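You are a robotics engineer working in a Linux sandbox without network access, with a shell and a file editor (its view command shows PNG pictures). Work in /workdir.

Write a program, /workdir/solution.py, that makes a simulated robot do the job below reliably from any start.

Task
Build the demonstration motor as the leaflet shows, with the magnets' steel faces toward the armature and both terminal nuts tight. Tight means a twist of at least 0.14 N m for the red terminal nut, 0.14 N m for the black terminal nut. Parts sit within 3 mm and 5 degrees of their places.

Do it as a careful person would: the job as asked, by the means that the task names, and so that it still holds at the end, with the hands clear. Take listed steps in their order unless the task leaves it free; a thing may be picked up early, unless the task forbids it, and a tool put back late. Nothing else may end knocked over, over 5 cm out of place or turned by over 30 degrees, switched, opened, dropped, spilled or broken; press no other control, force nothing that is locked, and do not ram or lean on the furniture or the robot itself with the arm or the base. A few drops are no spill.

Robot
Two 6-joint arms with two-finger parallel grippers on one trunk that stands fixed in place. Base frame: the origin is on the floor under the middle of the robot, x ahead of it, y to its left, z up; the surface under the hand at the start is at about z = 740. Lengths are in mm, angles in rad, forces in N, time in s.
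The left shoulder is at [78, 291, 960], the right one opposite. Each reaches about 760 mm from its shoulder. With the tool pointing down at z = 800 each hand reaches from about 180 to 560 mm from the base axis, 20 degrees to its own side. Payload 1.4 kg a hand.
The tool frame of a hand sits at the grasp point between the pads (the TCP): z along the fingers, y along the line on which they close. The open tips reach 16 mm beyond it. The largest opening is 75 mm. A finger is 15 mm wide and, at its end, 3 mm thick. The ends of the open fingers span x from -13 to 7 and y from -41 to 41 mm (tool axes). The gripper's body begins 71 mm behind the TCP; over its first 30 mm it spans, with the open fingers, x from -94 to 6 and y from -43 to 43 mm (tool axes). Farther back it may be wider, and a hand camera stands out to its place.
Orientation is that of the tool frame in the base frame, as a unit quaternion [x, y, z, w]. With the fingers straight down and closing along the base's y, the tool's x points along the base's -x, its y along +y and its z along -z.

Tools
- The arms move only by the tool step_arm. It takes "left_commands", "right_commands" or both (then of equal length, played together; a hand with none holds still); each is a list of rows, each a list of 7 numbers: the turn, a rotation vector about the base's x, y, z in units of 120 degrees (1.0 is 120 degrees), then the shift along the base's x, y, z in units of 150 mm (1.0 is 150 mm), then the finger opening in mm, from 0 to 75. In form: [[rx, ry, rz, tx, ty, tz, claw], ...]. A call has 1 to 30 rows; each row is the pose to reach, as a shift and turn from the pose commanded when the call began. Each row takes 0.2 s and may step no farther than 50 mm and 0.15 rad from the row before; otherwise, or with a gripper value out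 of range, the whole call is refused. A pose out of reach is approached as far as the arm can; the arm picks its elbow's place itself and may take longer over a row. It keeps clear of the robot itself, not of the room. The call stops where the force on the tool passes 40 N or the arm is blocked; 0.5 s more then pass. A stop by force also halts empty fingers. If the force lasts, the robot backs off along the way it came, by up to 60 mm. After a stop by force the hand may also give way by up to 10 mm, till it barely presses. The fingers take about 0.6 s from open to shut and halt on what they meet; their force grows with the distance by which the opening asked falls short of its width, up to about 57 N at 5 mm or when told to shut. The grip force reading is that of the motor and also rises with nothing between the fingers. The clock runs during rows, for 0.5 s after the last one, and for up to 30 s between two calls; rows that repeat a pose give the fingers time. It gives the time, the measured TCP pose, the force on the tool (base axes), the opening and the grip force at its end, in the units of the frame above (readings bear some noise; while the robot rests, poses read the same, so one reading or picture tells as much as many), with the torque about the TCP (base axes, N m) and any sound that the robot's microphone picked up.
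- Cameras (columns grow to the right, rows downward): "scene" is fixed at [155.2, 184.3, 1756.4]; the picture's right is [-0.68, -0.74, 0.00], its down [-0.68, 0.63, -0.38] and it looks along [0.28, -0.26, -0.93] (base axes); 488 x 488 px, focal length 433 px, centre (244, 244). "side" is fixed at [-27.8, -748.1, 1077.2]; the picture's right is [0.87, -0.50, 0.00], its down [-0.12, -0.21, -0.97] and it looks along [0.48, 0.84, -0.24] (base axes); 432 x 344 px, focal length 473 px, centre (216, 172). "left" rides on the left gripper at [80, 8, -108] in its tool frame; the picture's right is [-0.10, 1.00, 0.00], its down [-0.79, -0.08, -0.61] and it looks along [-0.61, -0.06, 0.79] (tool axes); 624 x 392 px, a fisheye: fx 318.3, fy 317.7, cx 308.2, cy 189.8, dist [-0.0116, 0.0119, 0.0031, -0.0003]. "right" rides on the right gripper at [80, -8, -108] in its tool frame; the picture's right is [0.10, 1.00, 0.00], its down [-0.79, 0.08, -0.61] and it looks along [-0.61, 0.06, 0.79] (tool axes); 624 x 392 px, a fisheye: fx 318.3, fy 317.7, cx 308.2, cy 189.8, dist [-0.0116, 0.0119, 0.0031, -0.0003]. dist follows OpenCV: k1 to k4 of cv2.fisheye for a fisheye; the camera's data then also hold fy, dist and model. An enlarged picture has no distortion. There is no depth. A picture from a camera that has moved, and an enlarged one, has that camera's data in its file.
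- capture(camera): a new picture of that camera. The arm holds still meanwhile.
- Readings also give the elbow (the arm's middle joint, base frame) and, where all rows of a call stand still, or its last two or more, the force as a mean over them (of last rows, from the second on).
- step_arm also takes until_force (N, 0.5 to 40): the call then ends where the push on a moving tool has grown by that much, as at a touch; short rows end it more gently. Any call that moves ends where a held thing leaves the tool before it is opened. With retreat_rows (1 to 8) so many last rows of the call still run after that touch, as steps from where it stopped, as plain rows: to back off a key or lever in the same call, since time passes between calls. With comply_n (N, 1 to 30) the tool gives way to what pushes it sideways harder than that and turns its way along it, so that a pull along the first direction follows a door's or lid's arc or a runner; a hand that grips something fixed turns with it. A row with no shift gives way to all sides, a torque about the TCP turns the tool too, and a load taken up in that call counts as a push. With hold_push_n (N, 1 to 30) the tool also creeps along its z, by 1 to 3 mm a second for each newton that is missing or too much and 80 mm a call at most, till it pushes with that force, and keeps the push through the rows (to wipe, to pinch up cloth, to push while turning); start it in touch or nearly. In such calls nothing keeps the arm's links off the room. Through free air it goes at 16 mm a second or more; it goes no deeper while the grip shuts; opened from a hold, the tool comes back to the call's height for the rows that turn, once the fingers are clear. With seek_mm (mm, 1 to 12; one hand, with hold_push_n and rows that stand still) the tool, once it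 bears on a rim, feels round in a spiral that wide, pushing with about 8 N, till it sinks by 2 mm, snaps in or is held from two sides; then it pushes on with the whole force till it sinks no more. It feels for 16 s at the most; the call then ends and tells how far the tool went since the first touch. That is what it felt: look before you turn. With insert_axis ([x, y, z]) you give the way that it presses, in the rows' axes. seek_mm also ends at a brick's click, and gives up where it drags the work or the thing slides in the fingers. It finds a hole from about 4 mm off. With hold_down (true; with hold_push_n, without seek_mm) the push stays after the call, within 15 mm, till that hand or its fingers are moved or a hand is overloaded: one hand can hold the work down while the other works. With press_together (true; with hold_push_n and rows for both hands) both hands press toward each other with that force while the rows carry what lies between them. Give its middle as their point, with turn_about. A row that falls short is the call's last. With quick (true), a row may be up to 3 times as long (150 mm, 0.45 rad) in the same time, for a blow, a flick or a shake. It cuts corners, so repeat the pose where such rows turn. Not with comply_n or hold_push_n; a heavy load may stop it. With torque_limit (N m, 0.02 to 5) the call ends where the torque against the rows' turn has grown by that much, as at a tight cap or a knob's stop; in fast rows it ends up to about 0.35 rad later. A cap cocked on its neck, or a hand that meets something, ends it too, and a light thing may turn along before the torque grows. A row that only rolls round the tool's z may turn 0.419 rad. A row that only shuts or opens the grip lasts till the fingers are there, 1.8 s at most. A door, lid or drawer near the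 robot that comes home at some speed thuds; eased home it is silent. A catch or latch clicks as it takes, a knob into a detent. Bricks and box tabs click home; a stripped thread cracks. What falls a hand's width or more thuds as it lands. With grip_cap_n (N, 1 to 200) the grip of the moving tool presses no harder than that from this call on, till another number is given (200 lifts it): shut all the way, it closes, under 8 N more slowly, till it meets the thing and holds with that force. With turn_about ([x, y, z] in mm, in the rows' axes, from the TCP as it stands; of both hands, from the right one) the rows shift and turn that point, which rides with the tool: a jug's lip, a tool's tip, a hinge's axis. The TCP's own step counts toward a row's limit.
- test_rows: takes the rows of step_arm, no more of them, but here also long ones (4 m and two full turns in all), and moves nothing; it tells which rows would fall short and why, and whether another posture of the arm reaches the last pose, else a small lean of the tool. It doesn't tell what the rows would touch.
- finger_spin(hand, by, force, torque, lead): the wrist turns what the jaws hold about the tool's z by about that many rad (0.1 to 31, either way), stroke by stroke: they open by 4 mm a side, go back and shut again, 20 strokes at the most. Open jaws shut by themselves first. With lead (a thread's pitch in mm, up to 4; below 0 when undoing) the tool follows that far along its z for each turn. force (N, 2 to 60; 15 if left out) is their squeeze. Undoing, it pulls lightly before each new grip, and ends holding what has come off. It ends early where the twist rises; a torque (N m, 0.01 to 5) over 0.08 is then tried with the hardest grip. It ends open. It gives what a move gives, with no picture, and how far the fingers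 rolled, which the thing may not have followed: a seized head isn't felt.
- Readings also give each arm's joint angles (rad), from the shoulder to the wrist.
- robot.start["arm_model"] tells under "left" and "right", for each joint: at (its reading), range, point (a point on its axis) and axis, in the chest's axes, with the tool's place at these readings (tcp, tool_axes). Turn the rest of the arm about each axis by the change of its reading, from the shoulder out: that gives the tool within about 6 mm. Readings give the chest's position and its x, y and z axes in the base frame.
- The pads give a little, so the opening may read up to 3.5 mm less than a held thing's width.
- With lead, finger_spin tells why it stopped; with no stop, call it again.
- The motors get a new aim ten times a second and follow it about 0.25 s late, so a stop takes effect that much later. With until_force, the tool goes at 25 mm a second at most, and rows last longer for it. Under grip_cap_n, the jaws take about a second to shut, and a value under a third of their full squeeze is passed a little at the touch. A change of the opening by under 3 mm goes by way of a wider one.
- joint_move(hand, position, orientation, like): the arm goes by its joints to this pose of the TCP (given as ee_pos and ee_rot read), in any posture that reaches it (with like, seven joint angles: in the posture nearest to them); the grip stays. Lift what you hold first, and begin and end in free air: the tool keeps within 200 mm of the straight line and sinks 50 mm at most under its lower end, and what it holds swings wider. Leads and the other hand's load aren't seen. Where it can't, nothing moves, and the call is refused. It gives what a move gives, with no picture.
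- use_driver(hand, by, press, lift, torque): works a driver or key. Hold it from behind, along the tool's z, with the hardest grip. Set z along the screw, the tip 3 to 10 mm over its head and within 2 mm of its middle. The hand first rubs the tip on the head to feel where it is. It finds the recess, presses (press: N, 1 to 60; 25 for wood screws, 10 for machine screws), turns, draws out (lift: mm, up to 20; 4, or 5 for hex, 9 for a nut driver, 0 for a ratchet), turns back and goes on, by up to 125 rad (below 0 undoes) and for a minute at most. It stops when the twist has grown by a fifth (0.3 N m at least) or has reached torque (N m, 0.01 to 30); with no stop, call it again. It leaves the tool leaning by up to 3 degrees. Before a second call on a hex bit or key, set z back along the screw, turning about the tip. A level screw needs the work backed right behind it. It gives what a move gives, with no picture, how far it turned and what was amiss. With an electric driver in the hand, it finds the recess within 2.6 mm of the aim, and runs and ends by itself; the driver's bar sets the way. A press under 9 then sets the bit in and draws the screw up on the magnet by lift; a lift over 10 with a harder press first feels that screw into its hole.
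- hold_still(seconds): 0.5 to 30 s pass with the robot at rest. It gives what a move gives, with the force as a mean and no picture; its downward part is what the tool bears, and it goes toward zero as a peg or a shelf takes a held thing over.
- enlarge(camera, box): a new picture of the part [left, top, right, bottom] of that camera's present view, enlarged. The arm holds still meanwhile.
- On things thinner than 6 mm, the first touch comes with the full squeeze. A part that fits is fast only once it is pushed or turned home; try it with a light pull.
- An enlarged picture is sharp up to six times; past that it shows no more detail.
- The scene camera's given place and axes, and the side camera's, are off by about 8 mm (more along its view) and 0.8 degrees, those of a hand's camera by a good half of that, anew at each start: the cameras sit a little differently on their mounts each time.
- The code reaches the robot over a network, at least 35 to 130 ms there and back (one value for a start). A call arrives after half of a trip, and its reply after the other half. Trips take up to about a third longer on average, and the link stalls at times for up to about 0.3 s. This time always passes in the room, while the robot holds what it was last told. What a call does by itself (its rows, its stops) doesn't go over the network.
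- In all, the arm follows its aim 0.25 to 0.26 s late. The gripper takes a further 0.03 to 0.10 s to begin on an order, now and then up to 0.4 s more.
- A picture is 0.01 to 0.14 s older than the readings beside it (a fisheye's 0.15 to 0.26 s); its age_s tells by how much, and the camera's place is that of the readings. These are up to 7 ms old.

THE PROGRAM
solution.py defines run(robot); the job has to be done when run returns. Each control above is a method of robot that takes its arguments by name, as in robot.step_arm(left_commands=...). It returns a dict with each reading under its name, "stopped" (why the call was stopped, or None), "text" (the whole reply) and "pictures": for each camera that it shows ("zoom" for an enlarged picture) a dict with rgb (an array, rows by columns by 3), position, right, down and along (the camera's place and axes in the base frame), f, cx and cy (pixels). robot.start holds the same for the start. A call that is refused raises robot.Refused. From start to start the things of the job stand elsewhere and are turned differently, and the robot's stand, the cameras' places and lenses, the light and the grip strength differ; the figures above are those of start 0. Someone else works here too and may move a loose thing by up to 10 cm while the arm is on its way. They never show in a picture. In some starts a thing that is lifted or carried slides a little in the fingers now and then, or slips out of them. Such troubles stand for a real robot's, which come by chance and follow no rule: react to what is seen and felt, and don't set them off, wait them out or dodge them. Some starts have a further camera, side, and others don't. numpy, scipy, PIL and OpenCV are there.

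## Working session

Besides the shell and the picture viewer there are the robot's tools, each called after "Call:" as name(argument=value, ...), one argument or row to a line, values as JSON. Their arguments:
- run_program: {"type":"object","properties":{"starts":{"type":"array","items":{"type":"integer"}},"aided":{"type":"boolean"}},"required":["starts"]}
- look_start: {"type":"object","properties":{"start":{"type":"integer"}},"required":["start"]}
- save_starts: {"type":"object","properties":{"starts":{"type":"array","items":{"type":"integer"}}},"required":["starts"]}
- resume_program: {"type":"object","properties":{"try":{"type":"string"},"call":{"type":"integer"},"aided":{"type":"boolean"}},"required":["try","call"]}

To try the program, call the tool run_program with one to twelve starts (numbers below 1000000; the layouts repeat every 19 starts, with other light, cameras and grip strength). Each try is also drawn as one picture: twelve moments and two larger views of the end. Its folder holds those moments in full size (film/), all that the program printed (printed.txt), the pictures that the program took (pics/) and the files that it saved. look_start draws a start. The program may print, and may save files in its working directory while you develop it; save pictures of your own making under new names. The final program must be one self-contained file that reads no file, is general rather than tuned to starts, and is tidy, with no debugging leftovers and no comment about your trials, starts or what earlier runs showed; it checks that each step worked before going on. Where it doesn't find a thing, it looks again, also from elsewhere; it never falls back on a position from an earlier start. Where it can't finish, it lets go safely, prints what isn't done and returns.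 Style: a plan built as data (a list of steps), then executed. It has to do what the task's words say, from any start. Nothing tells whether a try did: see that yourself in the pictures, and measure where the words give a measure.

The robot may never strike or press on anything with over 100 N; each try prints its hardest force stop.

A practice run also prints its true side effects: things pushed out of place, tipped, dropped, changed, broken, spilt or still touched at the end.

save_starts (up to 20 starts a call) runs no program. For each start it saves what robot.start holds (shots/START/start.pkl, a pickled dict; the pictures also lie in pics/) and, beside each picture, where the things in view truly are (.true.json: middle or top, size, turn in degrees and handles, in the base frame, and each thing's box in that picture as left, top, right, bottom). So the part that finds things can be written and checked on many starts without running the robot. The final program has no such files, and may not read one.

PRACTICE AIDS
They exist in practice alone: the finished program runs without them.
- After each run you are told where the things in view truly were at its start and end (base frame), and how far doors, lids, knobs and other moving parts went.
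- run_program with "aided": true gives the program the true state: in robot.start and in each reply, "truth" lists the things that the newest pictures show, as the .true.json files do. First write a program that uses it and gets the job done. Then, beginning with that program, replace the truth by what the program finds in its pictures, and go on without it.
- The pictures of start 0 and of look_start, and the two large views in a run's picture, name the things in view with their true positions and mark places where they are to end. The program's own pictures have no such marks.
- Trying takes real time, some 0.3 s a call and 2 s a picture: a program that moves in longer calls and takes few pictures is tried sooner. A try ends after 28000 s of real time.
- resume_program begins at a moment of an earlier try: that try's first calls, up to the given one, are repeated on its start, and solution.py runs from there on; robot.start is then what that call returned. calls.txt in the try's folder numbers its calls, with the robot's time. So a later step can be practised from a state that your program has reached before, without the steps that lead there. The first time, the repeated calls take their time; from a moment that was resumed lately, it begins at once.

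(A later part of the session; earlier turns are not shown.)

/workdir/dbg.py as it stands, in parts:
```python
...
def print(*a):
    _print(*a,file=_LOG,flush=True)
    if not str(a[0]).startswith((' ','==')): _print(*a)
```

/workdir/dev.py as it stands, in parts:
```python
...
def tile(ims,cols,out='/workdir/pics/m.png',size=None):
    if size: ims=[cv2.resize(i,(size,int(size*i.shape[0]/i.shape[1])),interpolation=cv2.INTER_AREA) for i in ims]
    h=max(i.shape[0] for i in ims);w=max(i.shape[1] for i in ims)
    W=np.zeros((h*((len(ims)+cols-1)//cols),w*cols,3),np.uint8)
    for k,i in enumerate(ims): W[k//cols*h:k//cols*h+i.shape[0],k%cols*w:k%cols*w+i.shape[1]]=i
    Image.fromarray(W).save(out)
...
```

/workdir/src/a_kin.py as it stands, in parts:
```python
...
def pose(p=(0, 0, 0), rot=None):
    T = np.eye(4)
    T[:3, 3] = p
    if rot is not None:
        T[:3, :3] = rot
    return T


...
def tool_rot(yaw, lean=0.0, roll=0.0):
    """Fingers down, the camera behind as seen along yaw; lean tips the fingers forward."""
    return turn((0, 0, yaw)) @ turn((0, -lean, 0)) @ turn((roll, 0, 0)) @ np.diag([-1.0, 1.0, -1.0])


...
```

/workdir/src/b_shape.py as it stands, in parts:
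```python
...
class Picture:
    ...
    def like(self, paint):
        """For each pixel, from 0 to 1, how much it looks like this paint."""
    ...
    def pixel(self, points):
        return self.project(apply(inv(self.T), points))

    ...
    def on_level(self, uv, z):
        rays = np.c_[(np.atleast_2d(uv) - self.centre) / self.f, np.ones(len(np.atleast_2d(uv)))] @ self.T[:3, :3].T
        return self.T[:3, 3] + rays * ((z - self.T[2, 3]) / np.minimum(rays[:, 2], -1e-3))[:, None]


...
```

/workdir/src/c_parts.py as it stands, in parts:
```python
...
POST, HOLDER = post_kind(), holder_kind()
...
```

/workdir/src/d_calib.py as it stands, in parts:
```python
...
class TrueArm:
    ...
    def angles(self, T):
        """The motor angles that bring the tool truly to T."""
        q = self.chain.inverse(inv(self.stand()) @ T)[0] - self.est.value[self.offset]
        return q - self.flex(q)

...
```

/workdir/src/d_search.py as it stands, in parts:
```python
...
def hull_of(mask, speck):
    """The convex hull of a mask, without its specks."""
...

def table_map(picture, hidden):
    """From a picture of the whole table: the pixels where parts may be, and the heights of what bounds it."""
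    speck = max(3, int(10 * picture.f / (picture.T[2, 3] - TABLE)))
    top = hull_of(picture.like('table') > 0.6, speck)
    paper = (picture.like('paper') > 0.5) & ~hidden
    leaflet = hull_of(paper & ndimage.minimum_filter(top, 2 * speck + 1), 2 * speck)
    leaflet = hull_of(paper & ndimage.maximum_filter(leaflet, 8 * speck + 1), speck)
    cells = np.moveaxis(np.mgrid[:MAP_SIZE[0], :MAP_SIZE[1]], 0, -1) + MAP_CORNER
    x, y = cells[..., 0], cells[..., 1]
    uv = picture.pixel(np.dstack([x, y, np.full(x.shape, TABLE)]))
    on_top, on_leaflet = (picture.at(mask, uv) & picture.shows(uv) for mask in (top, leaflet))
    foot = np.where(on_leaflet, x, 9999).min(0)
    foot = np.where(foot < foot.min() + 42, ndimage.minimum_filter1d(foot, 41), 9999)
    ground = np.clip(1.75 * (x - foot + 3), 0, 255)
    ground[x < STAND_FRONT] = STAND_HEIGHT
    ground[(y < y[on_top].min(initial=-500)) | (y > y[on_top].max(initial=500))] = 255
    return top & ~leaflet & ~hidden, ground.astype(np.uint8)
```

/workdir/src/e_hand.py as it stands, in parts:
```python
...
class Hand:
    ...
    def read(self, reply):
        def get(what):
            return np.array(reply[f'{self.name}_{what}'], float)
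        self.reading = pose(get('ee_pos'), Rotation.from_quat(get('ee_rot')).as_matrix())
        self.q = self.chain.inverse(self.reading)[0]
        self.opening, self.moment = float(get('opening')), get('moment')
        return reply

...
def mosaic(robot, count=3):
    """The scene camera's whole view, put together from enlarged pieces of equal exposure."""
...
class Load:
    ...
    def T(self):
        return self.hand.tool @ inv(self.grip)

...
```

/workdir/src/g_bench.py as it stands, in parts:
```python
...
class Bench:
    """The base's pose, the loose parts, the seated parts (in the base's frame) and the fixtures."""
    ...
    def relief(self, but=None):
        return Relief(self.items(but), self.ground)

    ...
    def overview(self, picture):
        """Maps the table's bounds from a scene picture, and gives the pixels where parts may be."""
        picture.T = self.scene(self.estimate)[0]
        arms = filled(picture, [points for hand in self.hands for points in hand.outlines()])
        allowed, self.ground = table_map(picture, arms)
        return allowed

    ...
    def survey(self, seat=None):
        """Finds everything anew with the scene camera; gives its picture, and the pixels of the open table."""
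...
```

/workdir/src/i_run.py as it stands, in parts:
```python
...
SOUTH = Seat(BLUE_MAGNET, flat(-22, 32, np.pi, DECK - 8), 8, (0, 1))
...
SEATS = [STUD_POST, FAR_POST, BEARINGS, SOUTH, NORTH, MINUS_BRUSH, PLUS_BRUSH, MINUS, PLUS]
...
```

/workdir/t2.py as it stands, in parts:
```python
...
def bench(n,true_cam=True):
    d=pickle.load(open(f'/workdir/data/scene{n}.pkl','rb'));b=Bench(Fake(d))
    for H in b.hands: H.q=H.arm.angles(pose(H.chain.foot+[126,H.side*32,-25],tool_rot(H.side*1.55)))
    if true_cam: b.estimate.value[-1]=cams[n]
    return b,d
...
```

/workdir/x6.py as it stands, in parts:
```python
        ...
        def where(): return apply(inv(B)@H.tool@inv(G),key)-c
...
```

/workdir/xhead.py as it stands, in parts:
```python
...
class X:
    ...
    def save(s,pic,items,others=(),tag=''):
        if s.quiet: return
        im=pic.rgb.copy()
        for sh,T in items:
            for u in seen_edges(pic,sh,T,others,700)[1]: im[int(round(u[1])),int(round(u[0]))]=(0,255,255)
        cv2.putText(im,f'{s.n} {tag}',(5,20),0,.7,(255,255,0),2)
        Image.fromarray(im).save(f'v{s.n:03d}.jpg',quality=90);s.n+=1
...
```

```bash
cd /workdir; cat src/c_parts.py dbg.py vm.py xr.py
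```

```text
# ----------------------------------------------------------------------------
# The kit and the gripper, in mm
# ----------------------------------------------------------------------------

DECK = 22.0
BASE_HALF = (95, 70)


def base_shape():
    s = Shape().prism(rounded(*BASE_HALF, 6), 2, DECK, 'wood')
    for k, magnet, terminal in ((1, 'blue', 'black'), (-1, 'red', 'red')):
        s.mark(oblong(k * 64 - 4.3, k * 64 + 4.3, -9.3, 9.3), DECK, 'hole')
        s.mark(oblong(-40.4, -3.6, k * 32 - 8.4, k * 32 + 8.4), DECK, 'hole')
        s.mark(oblong(25.25, 42.75, k * 31.85 - 23.8, k * 31.85 + 23.8), DECK)
        s.mark(ring(9, 32, -22, k * 55), DECK, magnet).mark(ring(9, 32, 62, k * 55), DECK, terminal)
        s.prism(ring(2.4, 16, 34, k * 46), DECK, DECK + 19.5, 'brass')
    return s.finish()


def post_shape():
    s = Shape().box(-3.95, 3.95, -13, 13, 12, 43.3, 'brass').box(-3.95, 3.95, -9, 9, 0, 12, 'brass')
    horn = np.array([[2.85, 43.3], [13, 43.3], [13, 54], [4.85, 54], [2.85, 51]])
    for k in (1, -1):
        s.prism(horn * [k, 1], -3.95, 3.95, 'brass', ALONG_X)
    return s.finish()


def armature_shape():
    s = Shape()
    for x0, x1, r0, r1, paint in ((-78, 78, 2.5, 2.5, 'steel'), (-37, -7, 20, 20, 'iron'),
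                                  (-45, -37, 12.5, 18.5, 'copper'), (-7, 1, 18.5, 12.5, 'copper'),
                                  (1, 23, 5, 5, 'brown'), (23, 45, 8, 8, 'copper'),
                                  (55, 59, 5.3, 5.3, 'brass'), (-59, -55, 5.3, 5.3, 'brass')):
        s.prism(ring(r0, 24), x0, x1, paint, ALONG_X, ring(r1, 24))
    return s.finish()


def magnet_shape(paint):
    s = Shape().box(-17.8, 17.8, -8, 6.2, 9, 59.8, paint).box(-17.8, 17.8, -8, 8, 0, 9, paint)
    return s.box(-17.8, 17.8, 6.2, 7.9, 9, 59.8, 'steel').finish()


def holder_shape():
    s = Shape().prism(rounded(8, 23, 2), 0, 13, 'brown').mark(ring(2.86, 24, 0, -14.1), 13, 'hole')
    return s.box(-5.5, 5.5, 22, 23, 13, 44, 'copper').box(-5.5, 5.5, 5, 22, 13, 13.7, 'copper').finish()


def nut_shape(paint):
    s = Shape().prism(ring(9.8), 4, 14, paint).prism(ring(6.6), 0, 4, paint)
    return s.mark(ring(2.87, 24), 14, 'hole').mark(ring(2.87, 24), 0, 'hole', -1.0).finish()


def rack_shape():
    """The piece of the rack round one post."""
    return Shape().box(-30, 30, -22.5, 22.5, 0, 16, 'dark').finish()


def plate_shape():
    s = Shape().box(-45, 45, -20, 20, 0, 3, 'dark')
    return s.prism(ring(2.2, 12, -21), 3, 12, 'dark').prism(ring(2.2, 12, 21), 3, 12, 'dark').finish()


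def cradle_shape():
    s = Shape().prism(rounded(80, 30, 2), 0, 3, 'dark')
    for x in (-64, 64):
        s.box(x - 4, x + 4, -13, 13, 3, 31.5, 'dark')
        s.box(x - 4, x + 4, -13, -2.85, 31.5, 42, 'dark').box(x - 4, x + 4, 2.85, 13, 31.5, 42, 'dark')
    return s.finish()


# Sections of a finger: z, how far back it reaches in x, and how thick it is.
FINGER = np.array([(16, -1, 2.7), (13, -5, 3.4), (8, -11.5, 4.2), (0, -20.5, 5.7), (-12, -31, 7.9),
                   (-21, -39, 11.8), (-31, -47.5, 16), (-40, -60.5, 19.8), (-51, -92, 24)])


def finger_shape(side):
    levels = [np.array([(back, 0, z), (6.2, 0, z), (6.2, side * thick, z), (back, side * 0.6 * thick, z)])
              for z, back, thick in FINGER]
    s = Shape()
    for low, high in zip(levels, levels[1:]):
        s.solid(low, high, 'dark', 'none')
    return s.box(-95, 8, *sorted((0, side * 24)), -75, -51, 'dark', 'none').finish()


FINGERS = {side: finger_shape(side) for side in (1, -1)}
PALM = Shape().box(-95, 8, -46, 46, -100, -60, 'dark', 'none').finish()


def gripper_points():
    """Points all over the gripper, and how each shifts with half the grip's width and half the opening."""
    points, inner = [], []
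    for z in (16, 13, 9, 4, -2, -8, -15, -23, -32, -41, -51):
        back, thick = (np.interp(-z, -FINGER[:, 0], FINGER[:, k]) for k in (1, 2))
        for x in np.linspace(back, 6.2, int((6.2 - back) / (5 + 0.15 * (16 - z))) + 2):
            for side in (1, -1):
                points += [(x, 0, z), (x, side * thick, z)]
                inner += [(side, 0), (0, side)]
    body = [(x, y, -60) for x in np.linspace(-95, 8, 7) for y in np.linspace(-46, 46, 7)]
    body += [(x, y, z) for x in (-97, 10) for y in (-50, 0, 50) for z in (-85, -110)]
    body += [(x, y, z) for x in (65, 81, 97) for y in (-22, 0, 22) for z in (-103, -135)]
    body += [(x, y, z) for x, y in ring(40, 8, -44) for z in (-140, -175, -210)]
    return np.array(points + body, float), np.array(inner + [(0, 0)] * len(body), float)


GRIPPER, GRIPPER_SHIFT = gripper_points()


def gripper(width, opening):
    """Points on all that the fingers sweep from that opening to that width."""
    return GRIPPER + np.outer(GRIPPER_SHIFT @ [width / 2, opening / 2], [0, 1, 0])


def grips(point, yaws, width, cost=0.0, leans=range(-180, 180, 15), pad=(-1, 0, 10)):
    """Tool poses, in a part's frame, that put a point of the pads on a point of the part."""
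    rots = [tool_rot(np.radians(yaw), np.radians(lean)) for yaw in yaws for lean in leans]
    return [(pose(point - rot @ pad, rot), width, cost) for rot in rots]


def tipped(x_deg, y_deg):
    return pose(rot=turn((0, np.radians(y_deg), 0)) @ turn((np.radians(x_deg), 0, 0)))


class Kind:
    """A sort of thing: its shape, its telling paint, ways to grip it, turns that change nothing, ways it can lie."""

    def __init__(self, name, shape, paint, ways=(), twins=(np.eye(4),), rests=((0, 0),), perch=None):
        self.name, self.shape, self.paint, self.twins = name, shape, paint, np.array(twins)
        self.tools = np.array([self.twins @ G for G, _, _ in ways])
        self.widths = np.array([width for _, width, _ in ways], float)
        self.costs = np.array([cost for _, _, cost in ways])
        self.rests = [lifted(T, -apply(T, shape.corners)[:, 2].min()) for T in (tipped(*r) for r in rests)]
        self.fixture, self.perch = (None, []) if perch is None else (perch[0], [pose((0, 0, perch[1]))])


def turns_about(axis, count):
    return [pose(rot=turn(np.array(axis) * 2 * np.pi * k / count)) for k in range(count)]


def magnet_kind(paint):
    ways = grips((0, 0, 42), (90, -90), 35.6) + grips((0, 0, 42), (0, 180), 16, 0.2)
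    for y in (-4, 4):
        ways += grips((0, y, 44), (90, -90), 35.6, 0.6)
    return Kind(f'{paint} magnet', magnet_shape(paint), paint, ways,
                rests=((0, 0), (90, 0), (-90, 0), (0, 90), (0, -90)))


def nut_kind(paint):
    ways = grips((0, 0, 9.5), (0,), 19.6, leans=(0,), pad=(0, 0, 10))
    for z, cost in ((9.5, 0.1), (12.0, 0.5)):
        ways += grips((0, 0, z), (0,), 19.6, cost, [a for a in range(-175, 180, 10) if abs(a) > 10])
    return Kind(f'{paint} nut', nut_shape(paint), paint, ways, turns_about((0, 0, 1), 24),
                ((0, 0), (90, 0), (180, 0)))


def holder_kind():
    ways = grips((0, 0, 11), (0, 180), 46, 0.5)
    for y in (-12, -3, 6):
        ways += grips((0, y, 11), (90, -90), 16, 0.02 * abs(y + 3))
        ways += grips((0, y, 13.5), (90, -90), 16, 0.7, range(-45, 50, 15))
    for x in (-3, 3):
        ways += grips((x, 0, 8), (0, 180), 46, 1.0)
    return Kind('brush holder', holder_shape(), 'brown', ways,
                rests=((0, 0), (0, 90), (0, -90), (-90, 0), (-214.6, 0)))


def post_kind():
    ways = grips((0, 0, 33), (90,), 7.9) + grips((0, 0, 33), (0,), 26, 0.3)
    for x in (-6, 6):
        ways += grips((x, 0, 33), (0,), 26, 1.0)
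    return Kind('post', post_shape(), 'brass', ways, turns_about((0, 0, 1), 2), ((0, 0), (0, 90), (90, 0)),
                (rack_shape(), 4.0))


def base_kind():
    """The base is pinched between its two magnet pockets, or between one of them and its edge."""
    ways = []
    for x, y, width, cost in ((-18, 0, 47.2, 0.0), (-22, 55.2, 29.6, 0.4), (-22, -55.2, 29.6, 0.4)):
        ways += grips((x, y, DECK + 0.5), (0, 180), width, cost, range(-15, 35, 15))
    return Kind('base', base_shape(), 'wood', ways)


BASE = base_kind()
ARMATURE = Kind('armature', armature_shape(), 'copper',
                grips((-18, 0, -3), (0, 180), 40, leans=range(-45, 50, 15)), turns_about((1, 0, 0), 36),
                perch=(cradle_shape(), 34.0))
POST, HOLDER = post_kind(), holder_kind()
MAGNETS = RED_MAGNET, BLUE_MAGNET = magnet_kind('red'), magnet_kind('blue')
NUTS = RED_NUT, BLACK_NUT = nut_kind('red'), nut_kind('black')
PLATE = Kind('plate', plate_shape(), 'dark', twins=turns_about((0, 0, 1), 2))


import pickle as _pk, time as _tm, sys as _sys
from PIL import Image as _Im
np.set_printoptions(precision=1, suppress=True, linewidth=170)
_DEG=np.array([1,1,1,57.3,57.3,57.3]);_S=dict(n=0,last=None,calls=0,t=0,fits=[])
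def _save(pic,fits,tag):
    im=pic.rgb.clip(0,255).astype(np.uint8).copy()
    for sh,T,oth in fits:
        for u in seen_edges(pic,sh,T,oth,700)[1]: im[int(round(u[1])),int(round(u[0]))]=(0,255,255)
    cv2.putText(im,f"{_S['n']} {tag}",(5,20),0,.7,(255,255,0),2);_Im.fromarray(im).save(f"v{_S['n']:03d}.jpg",quality=88);_S['n']+=1;return _S['n']-1
_judged=judged
def judged(pic,sh,fit,oth):
    r=_judged(pic,sh,fit,oth);_S['fits'].append((pic,sh,fit,oth));return r
def _best(sh):
    f=[x for x in _S['fits'] if x[1] is sh];return max(f,key=lambda x:x[2].worth) if f else None
def _wrap(cls,name,after=None,before=None):
    f=getattr(cls,name)
    def g(s,*a,**k):
        c=before(s,*a,**k) if before else None
        try: r=f(s,*a,**k)
        except Trouble as e:
            if after: after(s,c,'TROUBLE',*a,**k)
            raise
        if after: after(s,c,r,*a,**k)
        return r
    setattr(cls,name,g)
def _clr(*a,**k): _S['fits']=[]
def _show(sh,tag,extra=''):
    b=_best(sh)
    if b: print(f"  {tag} v{_save(b[0],[(sh,b[2].T,b[3])],tag)} w{b[2].worth:.2f} s{b[2].share:.2f} n{b[2].count} {extra}")
_read=Hand.read
def _rd(s,reply): _S['t']=reply.get('time',0);_S['calls']+=1;s.reply=reply;return _read(s,reply)
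Hand.read=_rd
_wrap(Job,'learn_from_base',lambda s,c,r,h,b:_show(BASE.shape,'calib '+h.name),_clr)
_wrap(Bench,'sight_base',lambda s,c,r,*a,**k:_show(BASE.shape,'base',None if r is None else gap(c,r)*_DEG),lambda s,*a,**k:(_clr(),s.base)[1])
_wrap(Bench,'sight_part',lambda s,c,r,h,t:_show(t.kind.shape,'part',None if r is None else (r[:3,3],gap(c,r)*_DEG)),lambda s,h,t:(_clr(),t.T)[1])
_wrap(Bench,'sight_seat',lambda s,c,r,h,seat,p:_show(seat.kind.shape,'seat',r if r is None or isinstance(r,str) else (gap(p,r)*_DEG,seat.holds(r))),_clr)
_wrap(Load,'refit',lambda s,c,r,*a:_show(s.kind.shape,'held',f"{gap(c,s.grip)*_DEG} op{s.hand.opening} "+' '.join(f'{x[2].worth:.2f}' for x in _S['fits'])),lambda s,*a:(_clr(),s.grip)[1])
_wrap(Job,'see_nut',lambda s,c,r,h,seat:_show(seat.kind.shape,'nut',f"{r} tool {h.tool[:3,3]} z{s.bench.seated.get(seat,seat.place)[2,3]-seat.place[2,3]:.1f}"),_clr)
def _sv(s,c,r,*a):
    if isinstance(r,str): return
    print(f"  survey v{_save(r[0],[(sh,T,[]) for sh,T in s.items()],'survey')} base",None if s.base is None else (s.base[:2,3],round(np.degrees(yaw_of(s.base)))),[f"{t.kind.name[:3]}{t.kind.name[-1]} {t.T[0,3]:.0f},{t.T[1,3]:.0f}"+('' if t.T[2,2]>.9 else ' lying') for t in s.loose],'wanted',[k.name for k in s.wanted()])
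_wrap(Bench,'survey',_sv)
_wrap(Job,'take',lambda s,c,r,t,ch:None if isinstance(r,str) else print(f" took {t.kind.name} {r.hand.name} z{(t.T@r.grip)[:3,2]} w{r.width} op{r.hand.opening} cost{r.cost:.1f} final {r.final} slack{gap(r.grip,s.load.grip)*_DEG} t{_S['t']:.0f}"))
_wrap(Hand,'descend',lambda s,c,r,T,*a,**k:print('  down err',(s.tool-lifted(T,a[0][-1]))[:3,3]))
_wrap(Job,'slide_base',None,lambda s,m:print(' drag',m.hand.name,m.width,m.target[:2,3],round(np.degrees(yaw_of(m.target)))))
_wrap(Job,'put_down',None,lambda s,*a,**k:print(' put_down'))
def _pl(s,c,r,*a,**k):
    fr=_sys._getframe(2)
    if fr.f_code.co_name=='insert' and not isinstance(r,str):
        L=fr.f_locals;D=inv(L['base']@L['rim'])@L['load'].T;print(f"   ins L{fr.f_lineno} off{np.array(L['offset'])} at{D[:3,3]} rot{turn_of(D[:3,:3])*57.3} top{L['above_rim']():.1f}")
    if fr.f_code.co_name=='twist': print(f"   tw {fr.f_locals['angle']:.2f} Mz {s.moment[2]:.2f} yaw {np.degrees(yaw_of(s.tool@np.diag([1,-1,-1,1]))):.1f} {s.tool[:3,3]} op{s.opening}")
    if fr.f_code.co_name=='tighten': print(f"   st{fr.f_locals['stroke']} {r} Mz{s.moment[2]:.2f} op{s.opening} {s.tool[:3,3]-fr.f_locals['centre']} turned {fr.f_locals['turned']:.1f}")
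_wrap(Hand,'bend',_pl);_wrap(Hand,'follow',_pl)
_perform=perform
def perform(job,name,*a):
    print(f"== {name} t{_S['t']:.0f} cpu{_tm.process_time():.0f}");return _perform(job,name,*a)
_print=print
_LOG=open('log.txt','w')
def print(*a):
    _print(*a,file=_LOG,flush=True)
    if not str(a[0]).startswith((' ','==')): _print(*a)
import sys,glob
from PIL import Image
run=sorted(glob.glob(f'/workdir/runs/{sys.argv[1]}*'))[-1];idx=sys.argv[2:]
fs=sorted(glob.glob(run+'/v*.jpg'))
if idx:
    keep=[]
    for s in idx:
        a=s.split('-');keep+=list(range(int(a[0]),int(a[-1])+1))
    fs=[f for i,f in enumerate(fs) if i in keep]
n=len(fs);cols=1 if n==1 else 2 if n<=4 else 3 if n<=9 else 4 if n<=16 else 6;w=min(500,1200//cols)
W=Image.new('RGB',(cols*w,(n+cols-1)//cols*w))
for k,f in enumerate(fs): W.paste(Image.open(f).resize((w,w),Image.LANCZOS),(k%cols*w,k//cols*w))
W.save('/workdir/pics/m.png');print(run,n)


import pickle
np.set_printoptions(precision=2,suppress=True,linewidth=170)
class Proxy:
    def __init__(s,r,start): s.r=r;s.start=dict(start,**{k:v for k,v in r.start.items() if k!='pictures'})
    def __getattr__(s,k): return getattr(s.r,k)
def run(robot):
    st=pickle.load(open('/workdir/data/scene24.pkl','rb'))['start'];robot=Proxy(robot,st);print(robot.start['chest position'],st['chest position'])
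    H=Hand(robot,'right',Estimate());print(H.q,H.reading[:3,3])
    T=pose(H.chain.foot + [126, H.side * 32, -25], tool_rot(H.side * 1.55))
    path=H.route(H.q,H.arm.angles(T),gripper(0,40),Relief([]));rows=H.paced([H.chain.forward(q) for q in path])
    print(len(rows),H.arm.angles(T));t=robot.test_rows(**H.rows(rows[:30],[30]*30))['text'];print(t[:900])
    print(np.array([np.r_[r[:3,3],H.chain.inverse(r)[0]] for r in rows])[::2])
```

```bash
cd /workdir; ls runs | tail -5; tail -32 runs/022*/log.txt | cut -c1-230; ls runs/022*/ | head -8; ls runs/022*/pics | wc -l; ls runs/022*/pics | tail -8; cat dev.py | head -50; cat t2.py
```

```text
020_start38
021_start38
022_start43
023_start43
024_start43
   ins L1998 off[0 0] at[ 0.2  0.  -8.9] rot[-0.1 -0.1 -0.1] top-8.9
  base v84 w0.62 s0.71 n420 [ 0.6 -0.7  0.1 -0.1 -0.2 -0.3]
  seat v85 w0.41 s0.83 n208 (array([-0.3,  1.8, -0.9,  1.8,  0.5,  0.8]), True)
== put a brush holder on the minus stud t451 cpu49
  part v86 w0.74 s0.76 n241 (array([ 453.2, -184.9,  740.5]), array([-1.5,  2.1,  0.5,  0.3, -0.6, -0.1]))
  down err [ 1.1 -1.   0.9]
 took brush holder right z[-0.  0. -1.] w16.0 op14.9 cost0.9 final True slack[-0.1  0.  -0.9  0.  -0.4  0. ] t464
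  held v87 w0.72 s0.82 n182 [ 0.8 -0.  -0.6  0.3  0.4  0.2] op14.9 0.70 0.72
  base v88 w0.78 s0.84 n245 [ 0.1  0.9 -0.8  0.5  0.1  0.3]
   ins L1985 off[0 0] at[ 2.3 -4.4  7.1] rot[-0.3 -0.1  1. ] top7.2
  held v89 w0.67 s0.84 n173 [ 0.  -0.  -0.1  0.1  0.1  0. ] op14.9 0.67 0.67
  base v90 w0.74 s0.82 n231 [ 1.5 -1.1  0.2  0.1 -0.2 -0.2]
   ins L1992 off[0 0] at[ 1.1  0.2 -4.7] rot[-0.2 -0.   0.2] top-4.6
   ins L1998 off[0 0] at[  0.6  -0.4 -20.1] rot[-0.  -0.2  0. ] top-20.1
   ins L2000 off[0 0] at[  0.4  -0.6 -23.2] rot[-0.2  0.1 -0.1] top-23.1
  base v91 w0.70 s0.76 n259 [-1.5  0.6  0.1 -0.3  0.1  0. ]
  seat v92 w0.65 s0.69 n124 (array([-0.4, -0.7, -0.6, -0.8,  0.2, -0.5]), True)
== put a brush holder on the plus stud t488 cpu50
put a brush holder on the plus stud: no grip reaches the brush holder
put a brush holder on the plus stud: the right arm does not reach there
put a brush holder on the plus stud: the right arm does not reach there
put a brush holder on the plus stud: the right arm does not reach there
put a brush holder on the plus stud: the right arm does not reach there
put a brush holder on the plus stud: the right arm does not reach there
== let go t505 cpu51
let go: the right arm does not reach there
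let go: the right arm does not reach there
let go: the right arm does not reach there
let go: the right arm does not reach there
let go: the right arm does not reach there
let go: the right arm does not reach there
Not done: put a brush holder on the plus stud; screw the black nut tight on the minus stud; screw the red nut tight on the plus stud; take the hands clear
calls.txt
film
film.png
log.txt
pics
printed.txt
solution.py
v000.jpg
172
289_zoom.json
289_zoom.png
298_zoom.json
298_zoom.png
301_zoom.json
301_zoom.png
308_zoom.json
308_zoom.png
import sys,pickle,glob,time,os
src=''.join(open(f).read() for f in sorted(glob.glob('/workdir/src/*.py')))
exec(compile(src,'all','exec'),globals())
from PIL import Image
np.set_printoptions(precision=2,suppress=True,linewidth=170)
def draw(pic,items,k=1,others=(),crop=None):
    im=cv2.resize(pic.rgb,None,fx=k,fy=k,interpolation=cv2.INTER_CUBIC)
    for sh,T in items:
        _,uv,n,_=seen_edges(pic,sh,T,others,5000)
        for u in (uv+.5)*k-.5:
            x,y=int(round(u[0])),int(round(u[1]))
            im[y:y+(1 if k<2 else 2),x:x+(1 if k<2 else 2)]=(0,255,255)
    return im
def tile(ims,cols,out='/workdir/pics/m.png',size=None):
    if size: ims=[cv2.resize(i,(size,int(size*i.shape[0]/i.shape[1])),interpolation=cv2.INTER_AREA) for i in ims]
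    h=max(i.shape[0] for i in ims);w=max(i.shape[1] for i in ims)
    W=np.zeros((h*((len(ims)+cols-1)//cols),w*cols,3),np.uint8)
    for k,i in enumerate(ims): W[k//cols*h:k//cols*h+i.shape[0],k%cols*w:k%cols*w+i.shape[1]]=i
    Image.fromarray(W).save(out)
def rd(r,h): return pose(r[h+'_ee_pos'],Rotation.from_quat(r[h+'_ee_rot']).as_matrix())
def plot(series,w=300,h=240,title=''):
    im=np.full((h,w,3),255,np.uint8);X=np.concatenate([np.asarray(s[0],float) for s in series]);Y=np.concatenate([np.asarray(s[1],float) for s in series])
    x0,x1,y0,y1=X.min(),X.max()+1e-9,Y.min(),Y.max()+1e-9
    for s,c in zip(series,[(0,0,255),(255,0,0),(0,150,0),(200,120,0),(160,0,160),(0,160,160),(0,0,0)]):
        P=np.c_[8+(np.asarray(s[0])-x0)/(x1-x0)*(w-16),h-8-(np.asarray(s[1])-y0)/(y1-y0)*(h-30)].astype(np.int32)
        cv2.polylines(im,[P],False,c,1)
        for p in P: cv2.circle(im,tuple(int(v) for v in p),1,c,-1)
    cv2.putText(im,f'{title} x {x0:.1f}..{x1:.1f} y {y0:.2f}..{y1:.2f}',(3,13),0,.4,(0,0,0));cv2.rectangle(im,(0,0),(w-1,h-1),(180,180,180));return im
def scene(n):
    d=pickle.load(open(f'/workdir/data/scene{n}.pkl','rb'));t=d['tiles'];im=np.zeros((1452,1452,3),np.uint8)
    for p in t:
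        x,y=int(round(t[0]['cx']-p['cx'])),int(round(t[0]['cy']-p['cy']));im[y:y+488,x:x+488]=p['rgb']
    return Picture(dict(t[0],rgb=im)),d
exec(open('/workdir/dev.py').read())
S,cams=pickle.load(open('/workdir/data/colours.pkl','rb'))
K={'motor base':BASE,'armature':ARMATURE,'bearing post':POST,'red field magnet':RED_MAGNET,'blue field magnet':BLUE_MAGNET,'brush holder':HOLDER,'red terminal nut':RED_NUT,'black terminal nut':BLACK_NUT}
class Fake:
    def __init__(s,d): s.start=d['start'];s.t=list(d['tiles'])
    def enlarge(s,**k): return dict(pictures=dict(zoom=s.t.pop(0)))
def bench(n,true_cam=True):
    d=pickle.load(open(f'/workdir/data/scene{n}.pkl','rb'));b=Bench(Fake(d))
    for H in b.hands: H.q=H.arm.angles(pose(H.chain.foot+[126,H.side*32,-25],tool_rot(H.side*1.55)))
    if true_cam: b.estimate.value[-1]=cams[n]
    return b,d
if __name__=='__main__':
  _s=search;LOG=[]
  def search(p,a,k,*r):
    global PIC;PIC=p;f=_s(p,a,k,*r);LOG.append((k,f));return f
  ims=[]
  for n in map(int,sys.argv[1:]):
    b,d=bench(n);t0=time.time();LOG.clear();b.survey();out=[]
    for k,fits in LOG:
        tr=[t for t in d['truth'] if K.get(t['name']) is k];good=[];bad=0
        for f in fits:
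            c=apply(f.T,k.shape.middle);ok=False
            for i,t in enumerate(tr):
                e=np.degrees(wrap(yaw_of(f.T)-np.radians(t['yaw'])))
                if np.linalg.norm(c-t['centre'])<(8 if k is BASE else 3.5) and (f.T[2,2]>.9)!=(t['centre'][2]==750) and ('nut' in k.name or abs(e)<10 or (k is POST and abs(e)>170)):
                    ok=True
                    if i not in [g[0] for g in good]: good.append((i,f.worth))
            if not ok: bad=max(bad,f.worth)
        out.append(k.name[:5]+k.name[-1]+' '+','.join(f'{w*100:.0f}' for _,w in good)+f'/{bad*100:.0f}'+('!!' if k is not PLATE and (len(good)<len(tr) or min(w for _,w in good)<max(bad,SURE)) else ''))
    print(n,' | '.join(out),len(b.loose),len(b.fixtures),round(time.time()-t0))
    ims.append(cv2.resize(b.relief().height[::-1,::-1],None,fx=.28,fy=.28,interpolation=cv2.INTER_AREA)[...,None].repeat(3,2).astype(float).__pow__(.5).__mul__(16).clip(0,255).astype(np.uint8))
  tile(ims[:12],3)
```

```bash
cd /workdir; grep -n "survey" runs/022*/log.txt | cut -c1-260; grep -n "scene" runs/022*/calls.txt | cut -c1-100 | awk 'NR%9==1'; cat runs/022*/pics/289_zoom.json | head -c 600; sed -n 1,12p t6.py
```

```text
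2:  survey v0 base (array([368. , -12.5]), 10) ['arme 587,222', 'post 465,237', 'post 465,176', 'redt 440,-237', 'blut 563,-104', 'brur 636,34', 'brur 452,-175', 'redt 562,-321', 'blat 551,-167'] wanted []
11:  survey v9 base (array([371.6, -22. ]), 9) ['arme 591,208', 'post 471,225', 'post 471,165', 'redt 441,-245', 'blut 564,-114', 'brur 454,-182', 'brur 638,21', 'redt 561,-329', 'blat 551,-177'] wanted []
128:  survey v71 base (array([371.6, -22. ]), 9) ['redt 441,-245', 'blut 369,-373', 'brur 453,-182', 'redt 561,-329', 'blat 551,-177'] wanted ['brush holder']
{"position": [413.4, -237.4, 915.6], "right": [-0.8461, 0.5322, -0.0294], "down": [0.3966, 0.6657, 0.6321], "along": [0.3559, 0.5231, -0.7744], "f": 1179.6, "cx": 293.4, "cy": 627.0, "age_s": 0.203}exec(open('/workdir/t2.py').read().split("if __name__")[0])
def truebench(n):
    b,d=bench(n);p=mosaic(b.robot);b.overview(p)
    for t in d['truth']:
        k=K.get(t['name']);T=flat(*t['centre'][:2],np.radians(t['yaw']))
        if k is BASE: b.base=T
        elif k:
            if k.perch: T=T@k.perch[0];b.fixtures.append(fixture_under(k,T))
            if t['tilt']>45: T=T@pose((0,7,0))@k.rests[1]
            b.loose.append(Thing(k,T))
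        elif 'plate' in t['name']: b.fixtures.append((PLATE.shape,T))
    return b
```

```bash
cd /workdir; cat > rp.py <<'E'
exec(open('/workdir/dev.py').read())
import json
def load(f):
    d=json.load(open(f[:-4]+'.json'));d['rgb']=np.array(Image.open(f).convert('RGB'));return d
def surveys(run):
    fs=sorted(glob.glob(sorted(glob.glob(f'/workdir/runs/{run}*'))[-1]+'/pics/*_zoom.png'))
    fs=[f for f in fs if json.load(open(f[:-4]+'.json'))['position'][2]>1400]
    return [fs[k:k+9] for k in range(0,len(fs),9)]
class Fake:
    def __init__(s,fs,start): s.start=start;s.t=[load(f) for f in fs]
    def enlarge(s,**k): return dict(pictures=dict(zoom=s.t.pop(0)))
E
cat > t10.py <<'E'
exec(open('/workdir/rp.py').read())
S=surveys('022');print(len(S))
st=pickle.load(open('/workdir/shots/43/start.pkl','rb')) if os.path.exists('/workdir/shots/43/start.pkl') else None
print(st is None)
im=mosaic(Fake(S[2],dict(pictures=dict(scene=dict(rgb=np.zeros((488,488,3)))))))
Image.fromarray(im.rgb.clip(0,255).astype(np.uint8)).resize((1000,1000)).save('pics/m.png')
E
python3 t10.py; ls shots | tr '\n' ' '
```

```text
3
True
0 1 10 11 12 13 14 15 16 17 18 2 3 4 5 6 7 8 9 
```

View /workdir/pics/m.png

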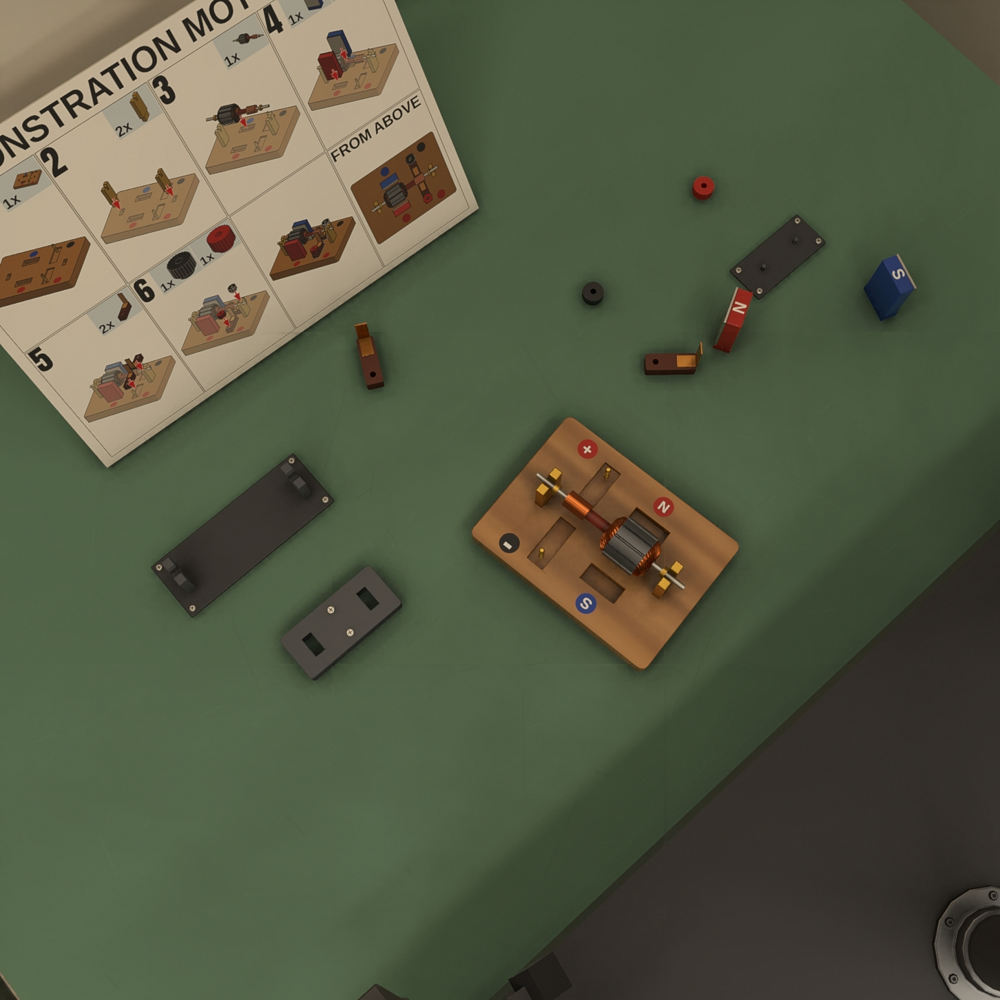

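Call:
save_starts(
  starts=[43],
)

```text
shots/43: start.pkl, pics/000_scene.true.json, pics/000_right.true.json, pics/000_left.true.json, pics/000_side.true.json
```

```bash
cd /workdir; cat > t10.py <<'E'
exec(open('/workdir/rp.py').read())
S=surveys('022');st=pickle.load(open('/workdir/shots/43/start.pkl','rb'))
b=Bench(Fake(S[1]+S[2],st))
for H in b.hands: H.q=H.arm.angles(pose(H.chain.foot+[126,H.side*32,-25],tool_rot(H.side*1.55)))
b.survey();print([(t.kind.name,t.T[:2,3]) for t in b.loose])
for s in SEATS[:3]: b.seated[s]=s.place
_s=spots_of
def spots_of(p,k,a,c):
    r=_s(p,k,a,c)
    if k is HOLDER: print([p.on_level(x,750)[0,:2].round() for x in r])
    return r
_q=search
def search(p,a,k,*r):
    f=_q(p,a,k,*r)
    if k is HOLDER: print([(x.T[:2,3].round(),round(x.worth,2)) for x in f[:6]])
    return f
p,a=b.survey(SOUTH);print([(t.kind.name,t.T[:2,3]) for t in b.loose])
print(b.ground[500:700:10,780])
E
python3 t10.py
```

```text
[('armature', array([587.01, 221.98])), ('post', array([465.25, 237.22])), ('post', array([465.24, 176.44])), ('red magnet', array([ 440.23, -237.42])), ('blue magnet', array([ 562.96, -104.34])), ('brush holder', array([635.78,  33.54])), ('brush holder', array([ 451.71, -174.57])), ('red nut', array([ 561.92, -321.38])), ('black nut', array([ 550.57, -167.38]))]
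[array([ 455., -167.]), array([ 561., -321.]), array([ 432., -190.]), array([ 552., -166.])]
[(array([ 452., -175.]), np.float64(0.84)), (array([ 452., -175.]), np.float64(0.83)), (array([ 452., -174.]), np.float64(0.28)), (array([ 448., -169.]), np.float64(0.26)), (array([ 456., -177.]), np.float64(0.25)), (array([ 458., -162.]), np.float64(0.21))]
[('red magnet', array([ 440.21, -237.4 ])), ('blue magnet', array([ 368.34, -368.63])), ('brush holder', array([ 451.71, -174.58])), ('red nut', array([ 561.91, -321.35])), ('black nut', array([ 550.61, -167.37]))]
[0 0 0 0 0 0 0 0 0 0 0 0 0 0 0 0 0 0 0 0]
```

```bash
cd /workdir; cat >> t10.py <<'E'
im=np.dstack([p.like('brown')*255,a*90,p.like('table')*120]).astype(np.uint8)
g=cv2.resize(b.relief().height[::-1,::-1],(726,440),interpolation=cv2.INTER_AREA)[...,None].repeat(3,2).astype(float).__pow__(.5).__mul__(16).clip(0,255).astype(np.uint8)
tile([cv2.resize(im,(726,726),interpolation=cv2.INTER_AREA),g],2)
u=p.pixel(np.array([[630,34,750.]]))[0].astype(int);print(p.tints[u[1]-4:u[1]+30:6,u[0]])
E
python3 t10.py | tail -6
```

```text
[[ 0.66  0.02 -0.75]
 [ 0.67  0.02 -0.76]
 [ 0.71 -0.01 -1.19]
 [ 0.88  0.14 -2.44]
 [ 0.68  0.02 -0.76]
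 [ 0.68 -0.   -0.99]]
```

View /workdir/pics/m.png

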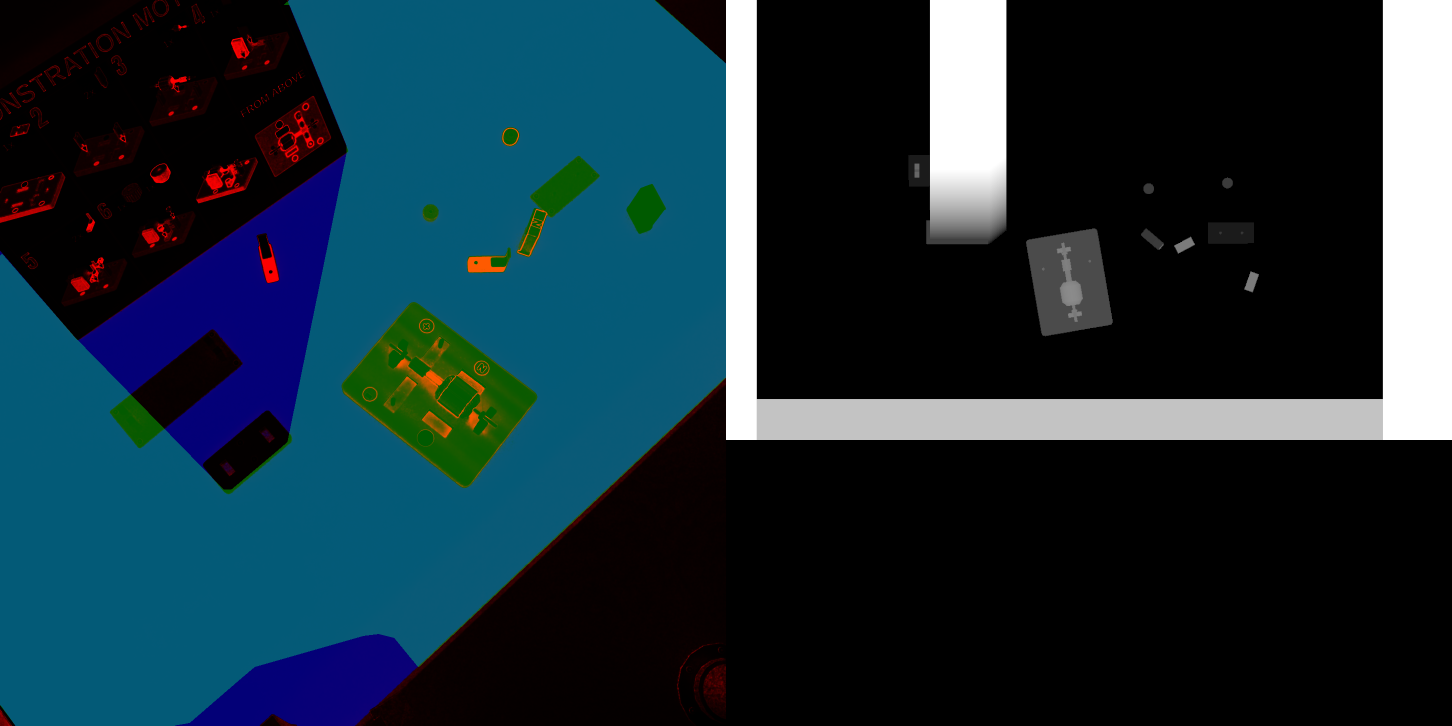

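```bash
cd /workdir; python3 - <<'E'
import re
def sub(f,a,b):
    s=open(f).read();assert s.count(a)==1,(f,a,s.count(a));open(f,'w').write(s.replace(a,b))
sub('src/d_search.py','''def table_map(picture, hidden):''','''def largest_patch(mask, crack):
    """The largest connected part of a mask, bridging cracks of that width."""
    closed = cv2.morphologyEx(mask.astype(np.uint8), cv2.MORPH_CLOSE, np.ones((crack, crack), np.uint8))
    labels = ndimage.label(closed)[0]
    return mask & (labels == np.bincount(labels[mask], minlength=1).argmax())


def table_map(picture, hidden):''')
sub('src/d_search.py','''    paper = (picture.like('paper') > 0.5) & ~hidden
    leaflet = hull_of(paper & ndimage.minimum_filter(top, 2 * speck + 1), 2 * speck)
''','''    paper = (picture.like('paper') > np.maximum(0.5, picture.like('dark'))) & ~hidden
    leaflet = hull_of(largest_patch(paper & ndimage.minimum_filter(top, 2 * speck + 1), speck), 2 * speck)
''')
E
cat > t11.py <<'E'
exec(open('/workdir/t2.py').read().split("if __name__")[0])
ims=[]
for n in range(20,39):
    b,d=bench(n);p=mosaic(b.robot);a=b.overview(p)
    im=cv2.resize((p.rgb*np.where(a,1,.45)[...,None]+np.where(a,0,50)[...,None]*[1,0,1]).clip(0,255).astype(np.uint8),(240,240),interpolation=cv2.INTER_AREA)
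    g=b.ground[:, 260:1260];f=(g[100:]>0).argmax(0)+160;y=np.flatnonzero((f>160))-500
    print(n,(f[f>160].min(),y.min(),y.max()) if len(y) else None,end='; ');ims.append(im)
tile(ims,5)
E
python3 t11.py; python3 t10.py | head -4
```

```text
20 (np.int64(677), np.int64(-210), np.int64(235)); 21 (np.int64(709), np.int64(-280), np.int64(160)); 22 (np.int64(689), np.int64(-318), np.int64(122)); 23 (np.int64(694), np.int64(-278), np.int64(168)); 24 (np.int64(694), np.int64(-151), np.int64(286)); 25 (np.int64(672), np.int64(-291), np.int64(114)); 26 (np.int64(747), np.int64(-308), np.int64(139)); 27 (np.int64(696), np.int64(-235), np.int64(191)); 28 (np.int64(709), np.int64(-239), np.int64(192)); 29 (np.int64(687), np.int64(-273), np.int64(154)); 30 (np.int64(667), np.int64(-196), np.int64(246)); 31 (np.int64(682), np.int64(-325), np.int64(112)); 32 (np.int64(736), np.int64(-143), np.int64(284)); 33 (np.int64(696), np.int64(-137), np.int64(301)); 34 (np.int64(681), np.int64(-117), np.int64(317)); 35 (np.int64(702), np.int64(-313), np.int64(125)); 36 (np.int64(716), np.int64(-223), np.int64(213)); 37 (np.int64(653), np.int64(-25), np.int64(300)); 38 (np.int64(692), np.int64(-205), np.int64(233)); [('armature', array([587.01, 221.98])), ('post', array([465.25, 237.22])), ('post', array([465.24, 176.44])), ('red magnet', array([ 440.23, -237.42])), ('blue magnet', array([ 562.96, -104.34])), ('brush holder', array([635.78,  33.54])), ('brush holder', array([ 451.71, -174.57])), ('red nut', array([ 561.92, -321.38])), ('black nut', array([ 550.57, -167.38]))]
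[array([ 455., -167.]), array([627.,  37.]), array([ 561., -321.]), array([ 432., -190.]), array([658.,  18.])]
[(array([636.,  34.]), np.float64(0.85)), (array([636.,  33.]), np.float64(0.85)), (array([ 452., -175.]), np.float64(0.84)), (array([ 452., -175.]), np.float64(0.83)), (array([615.,  44.]), np.float64(0.65)), (array([629.,  37.]), np.float64(0.48))]
[('red magnet', array([ 440.21, -237.4 ])), ('blue magnet', array([ 368.34, -368.63])), ('brush holder', array([635.78,  33.54])), ('brush holder', array([ 451.71, -174.58])), ('red nut', array([ 561.91, -321.35])), ('black nut', array([ 550.61, -167.37]))]
```

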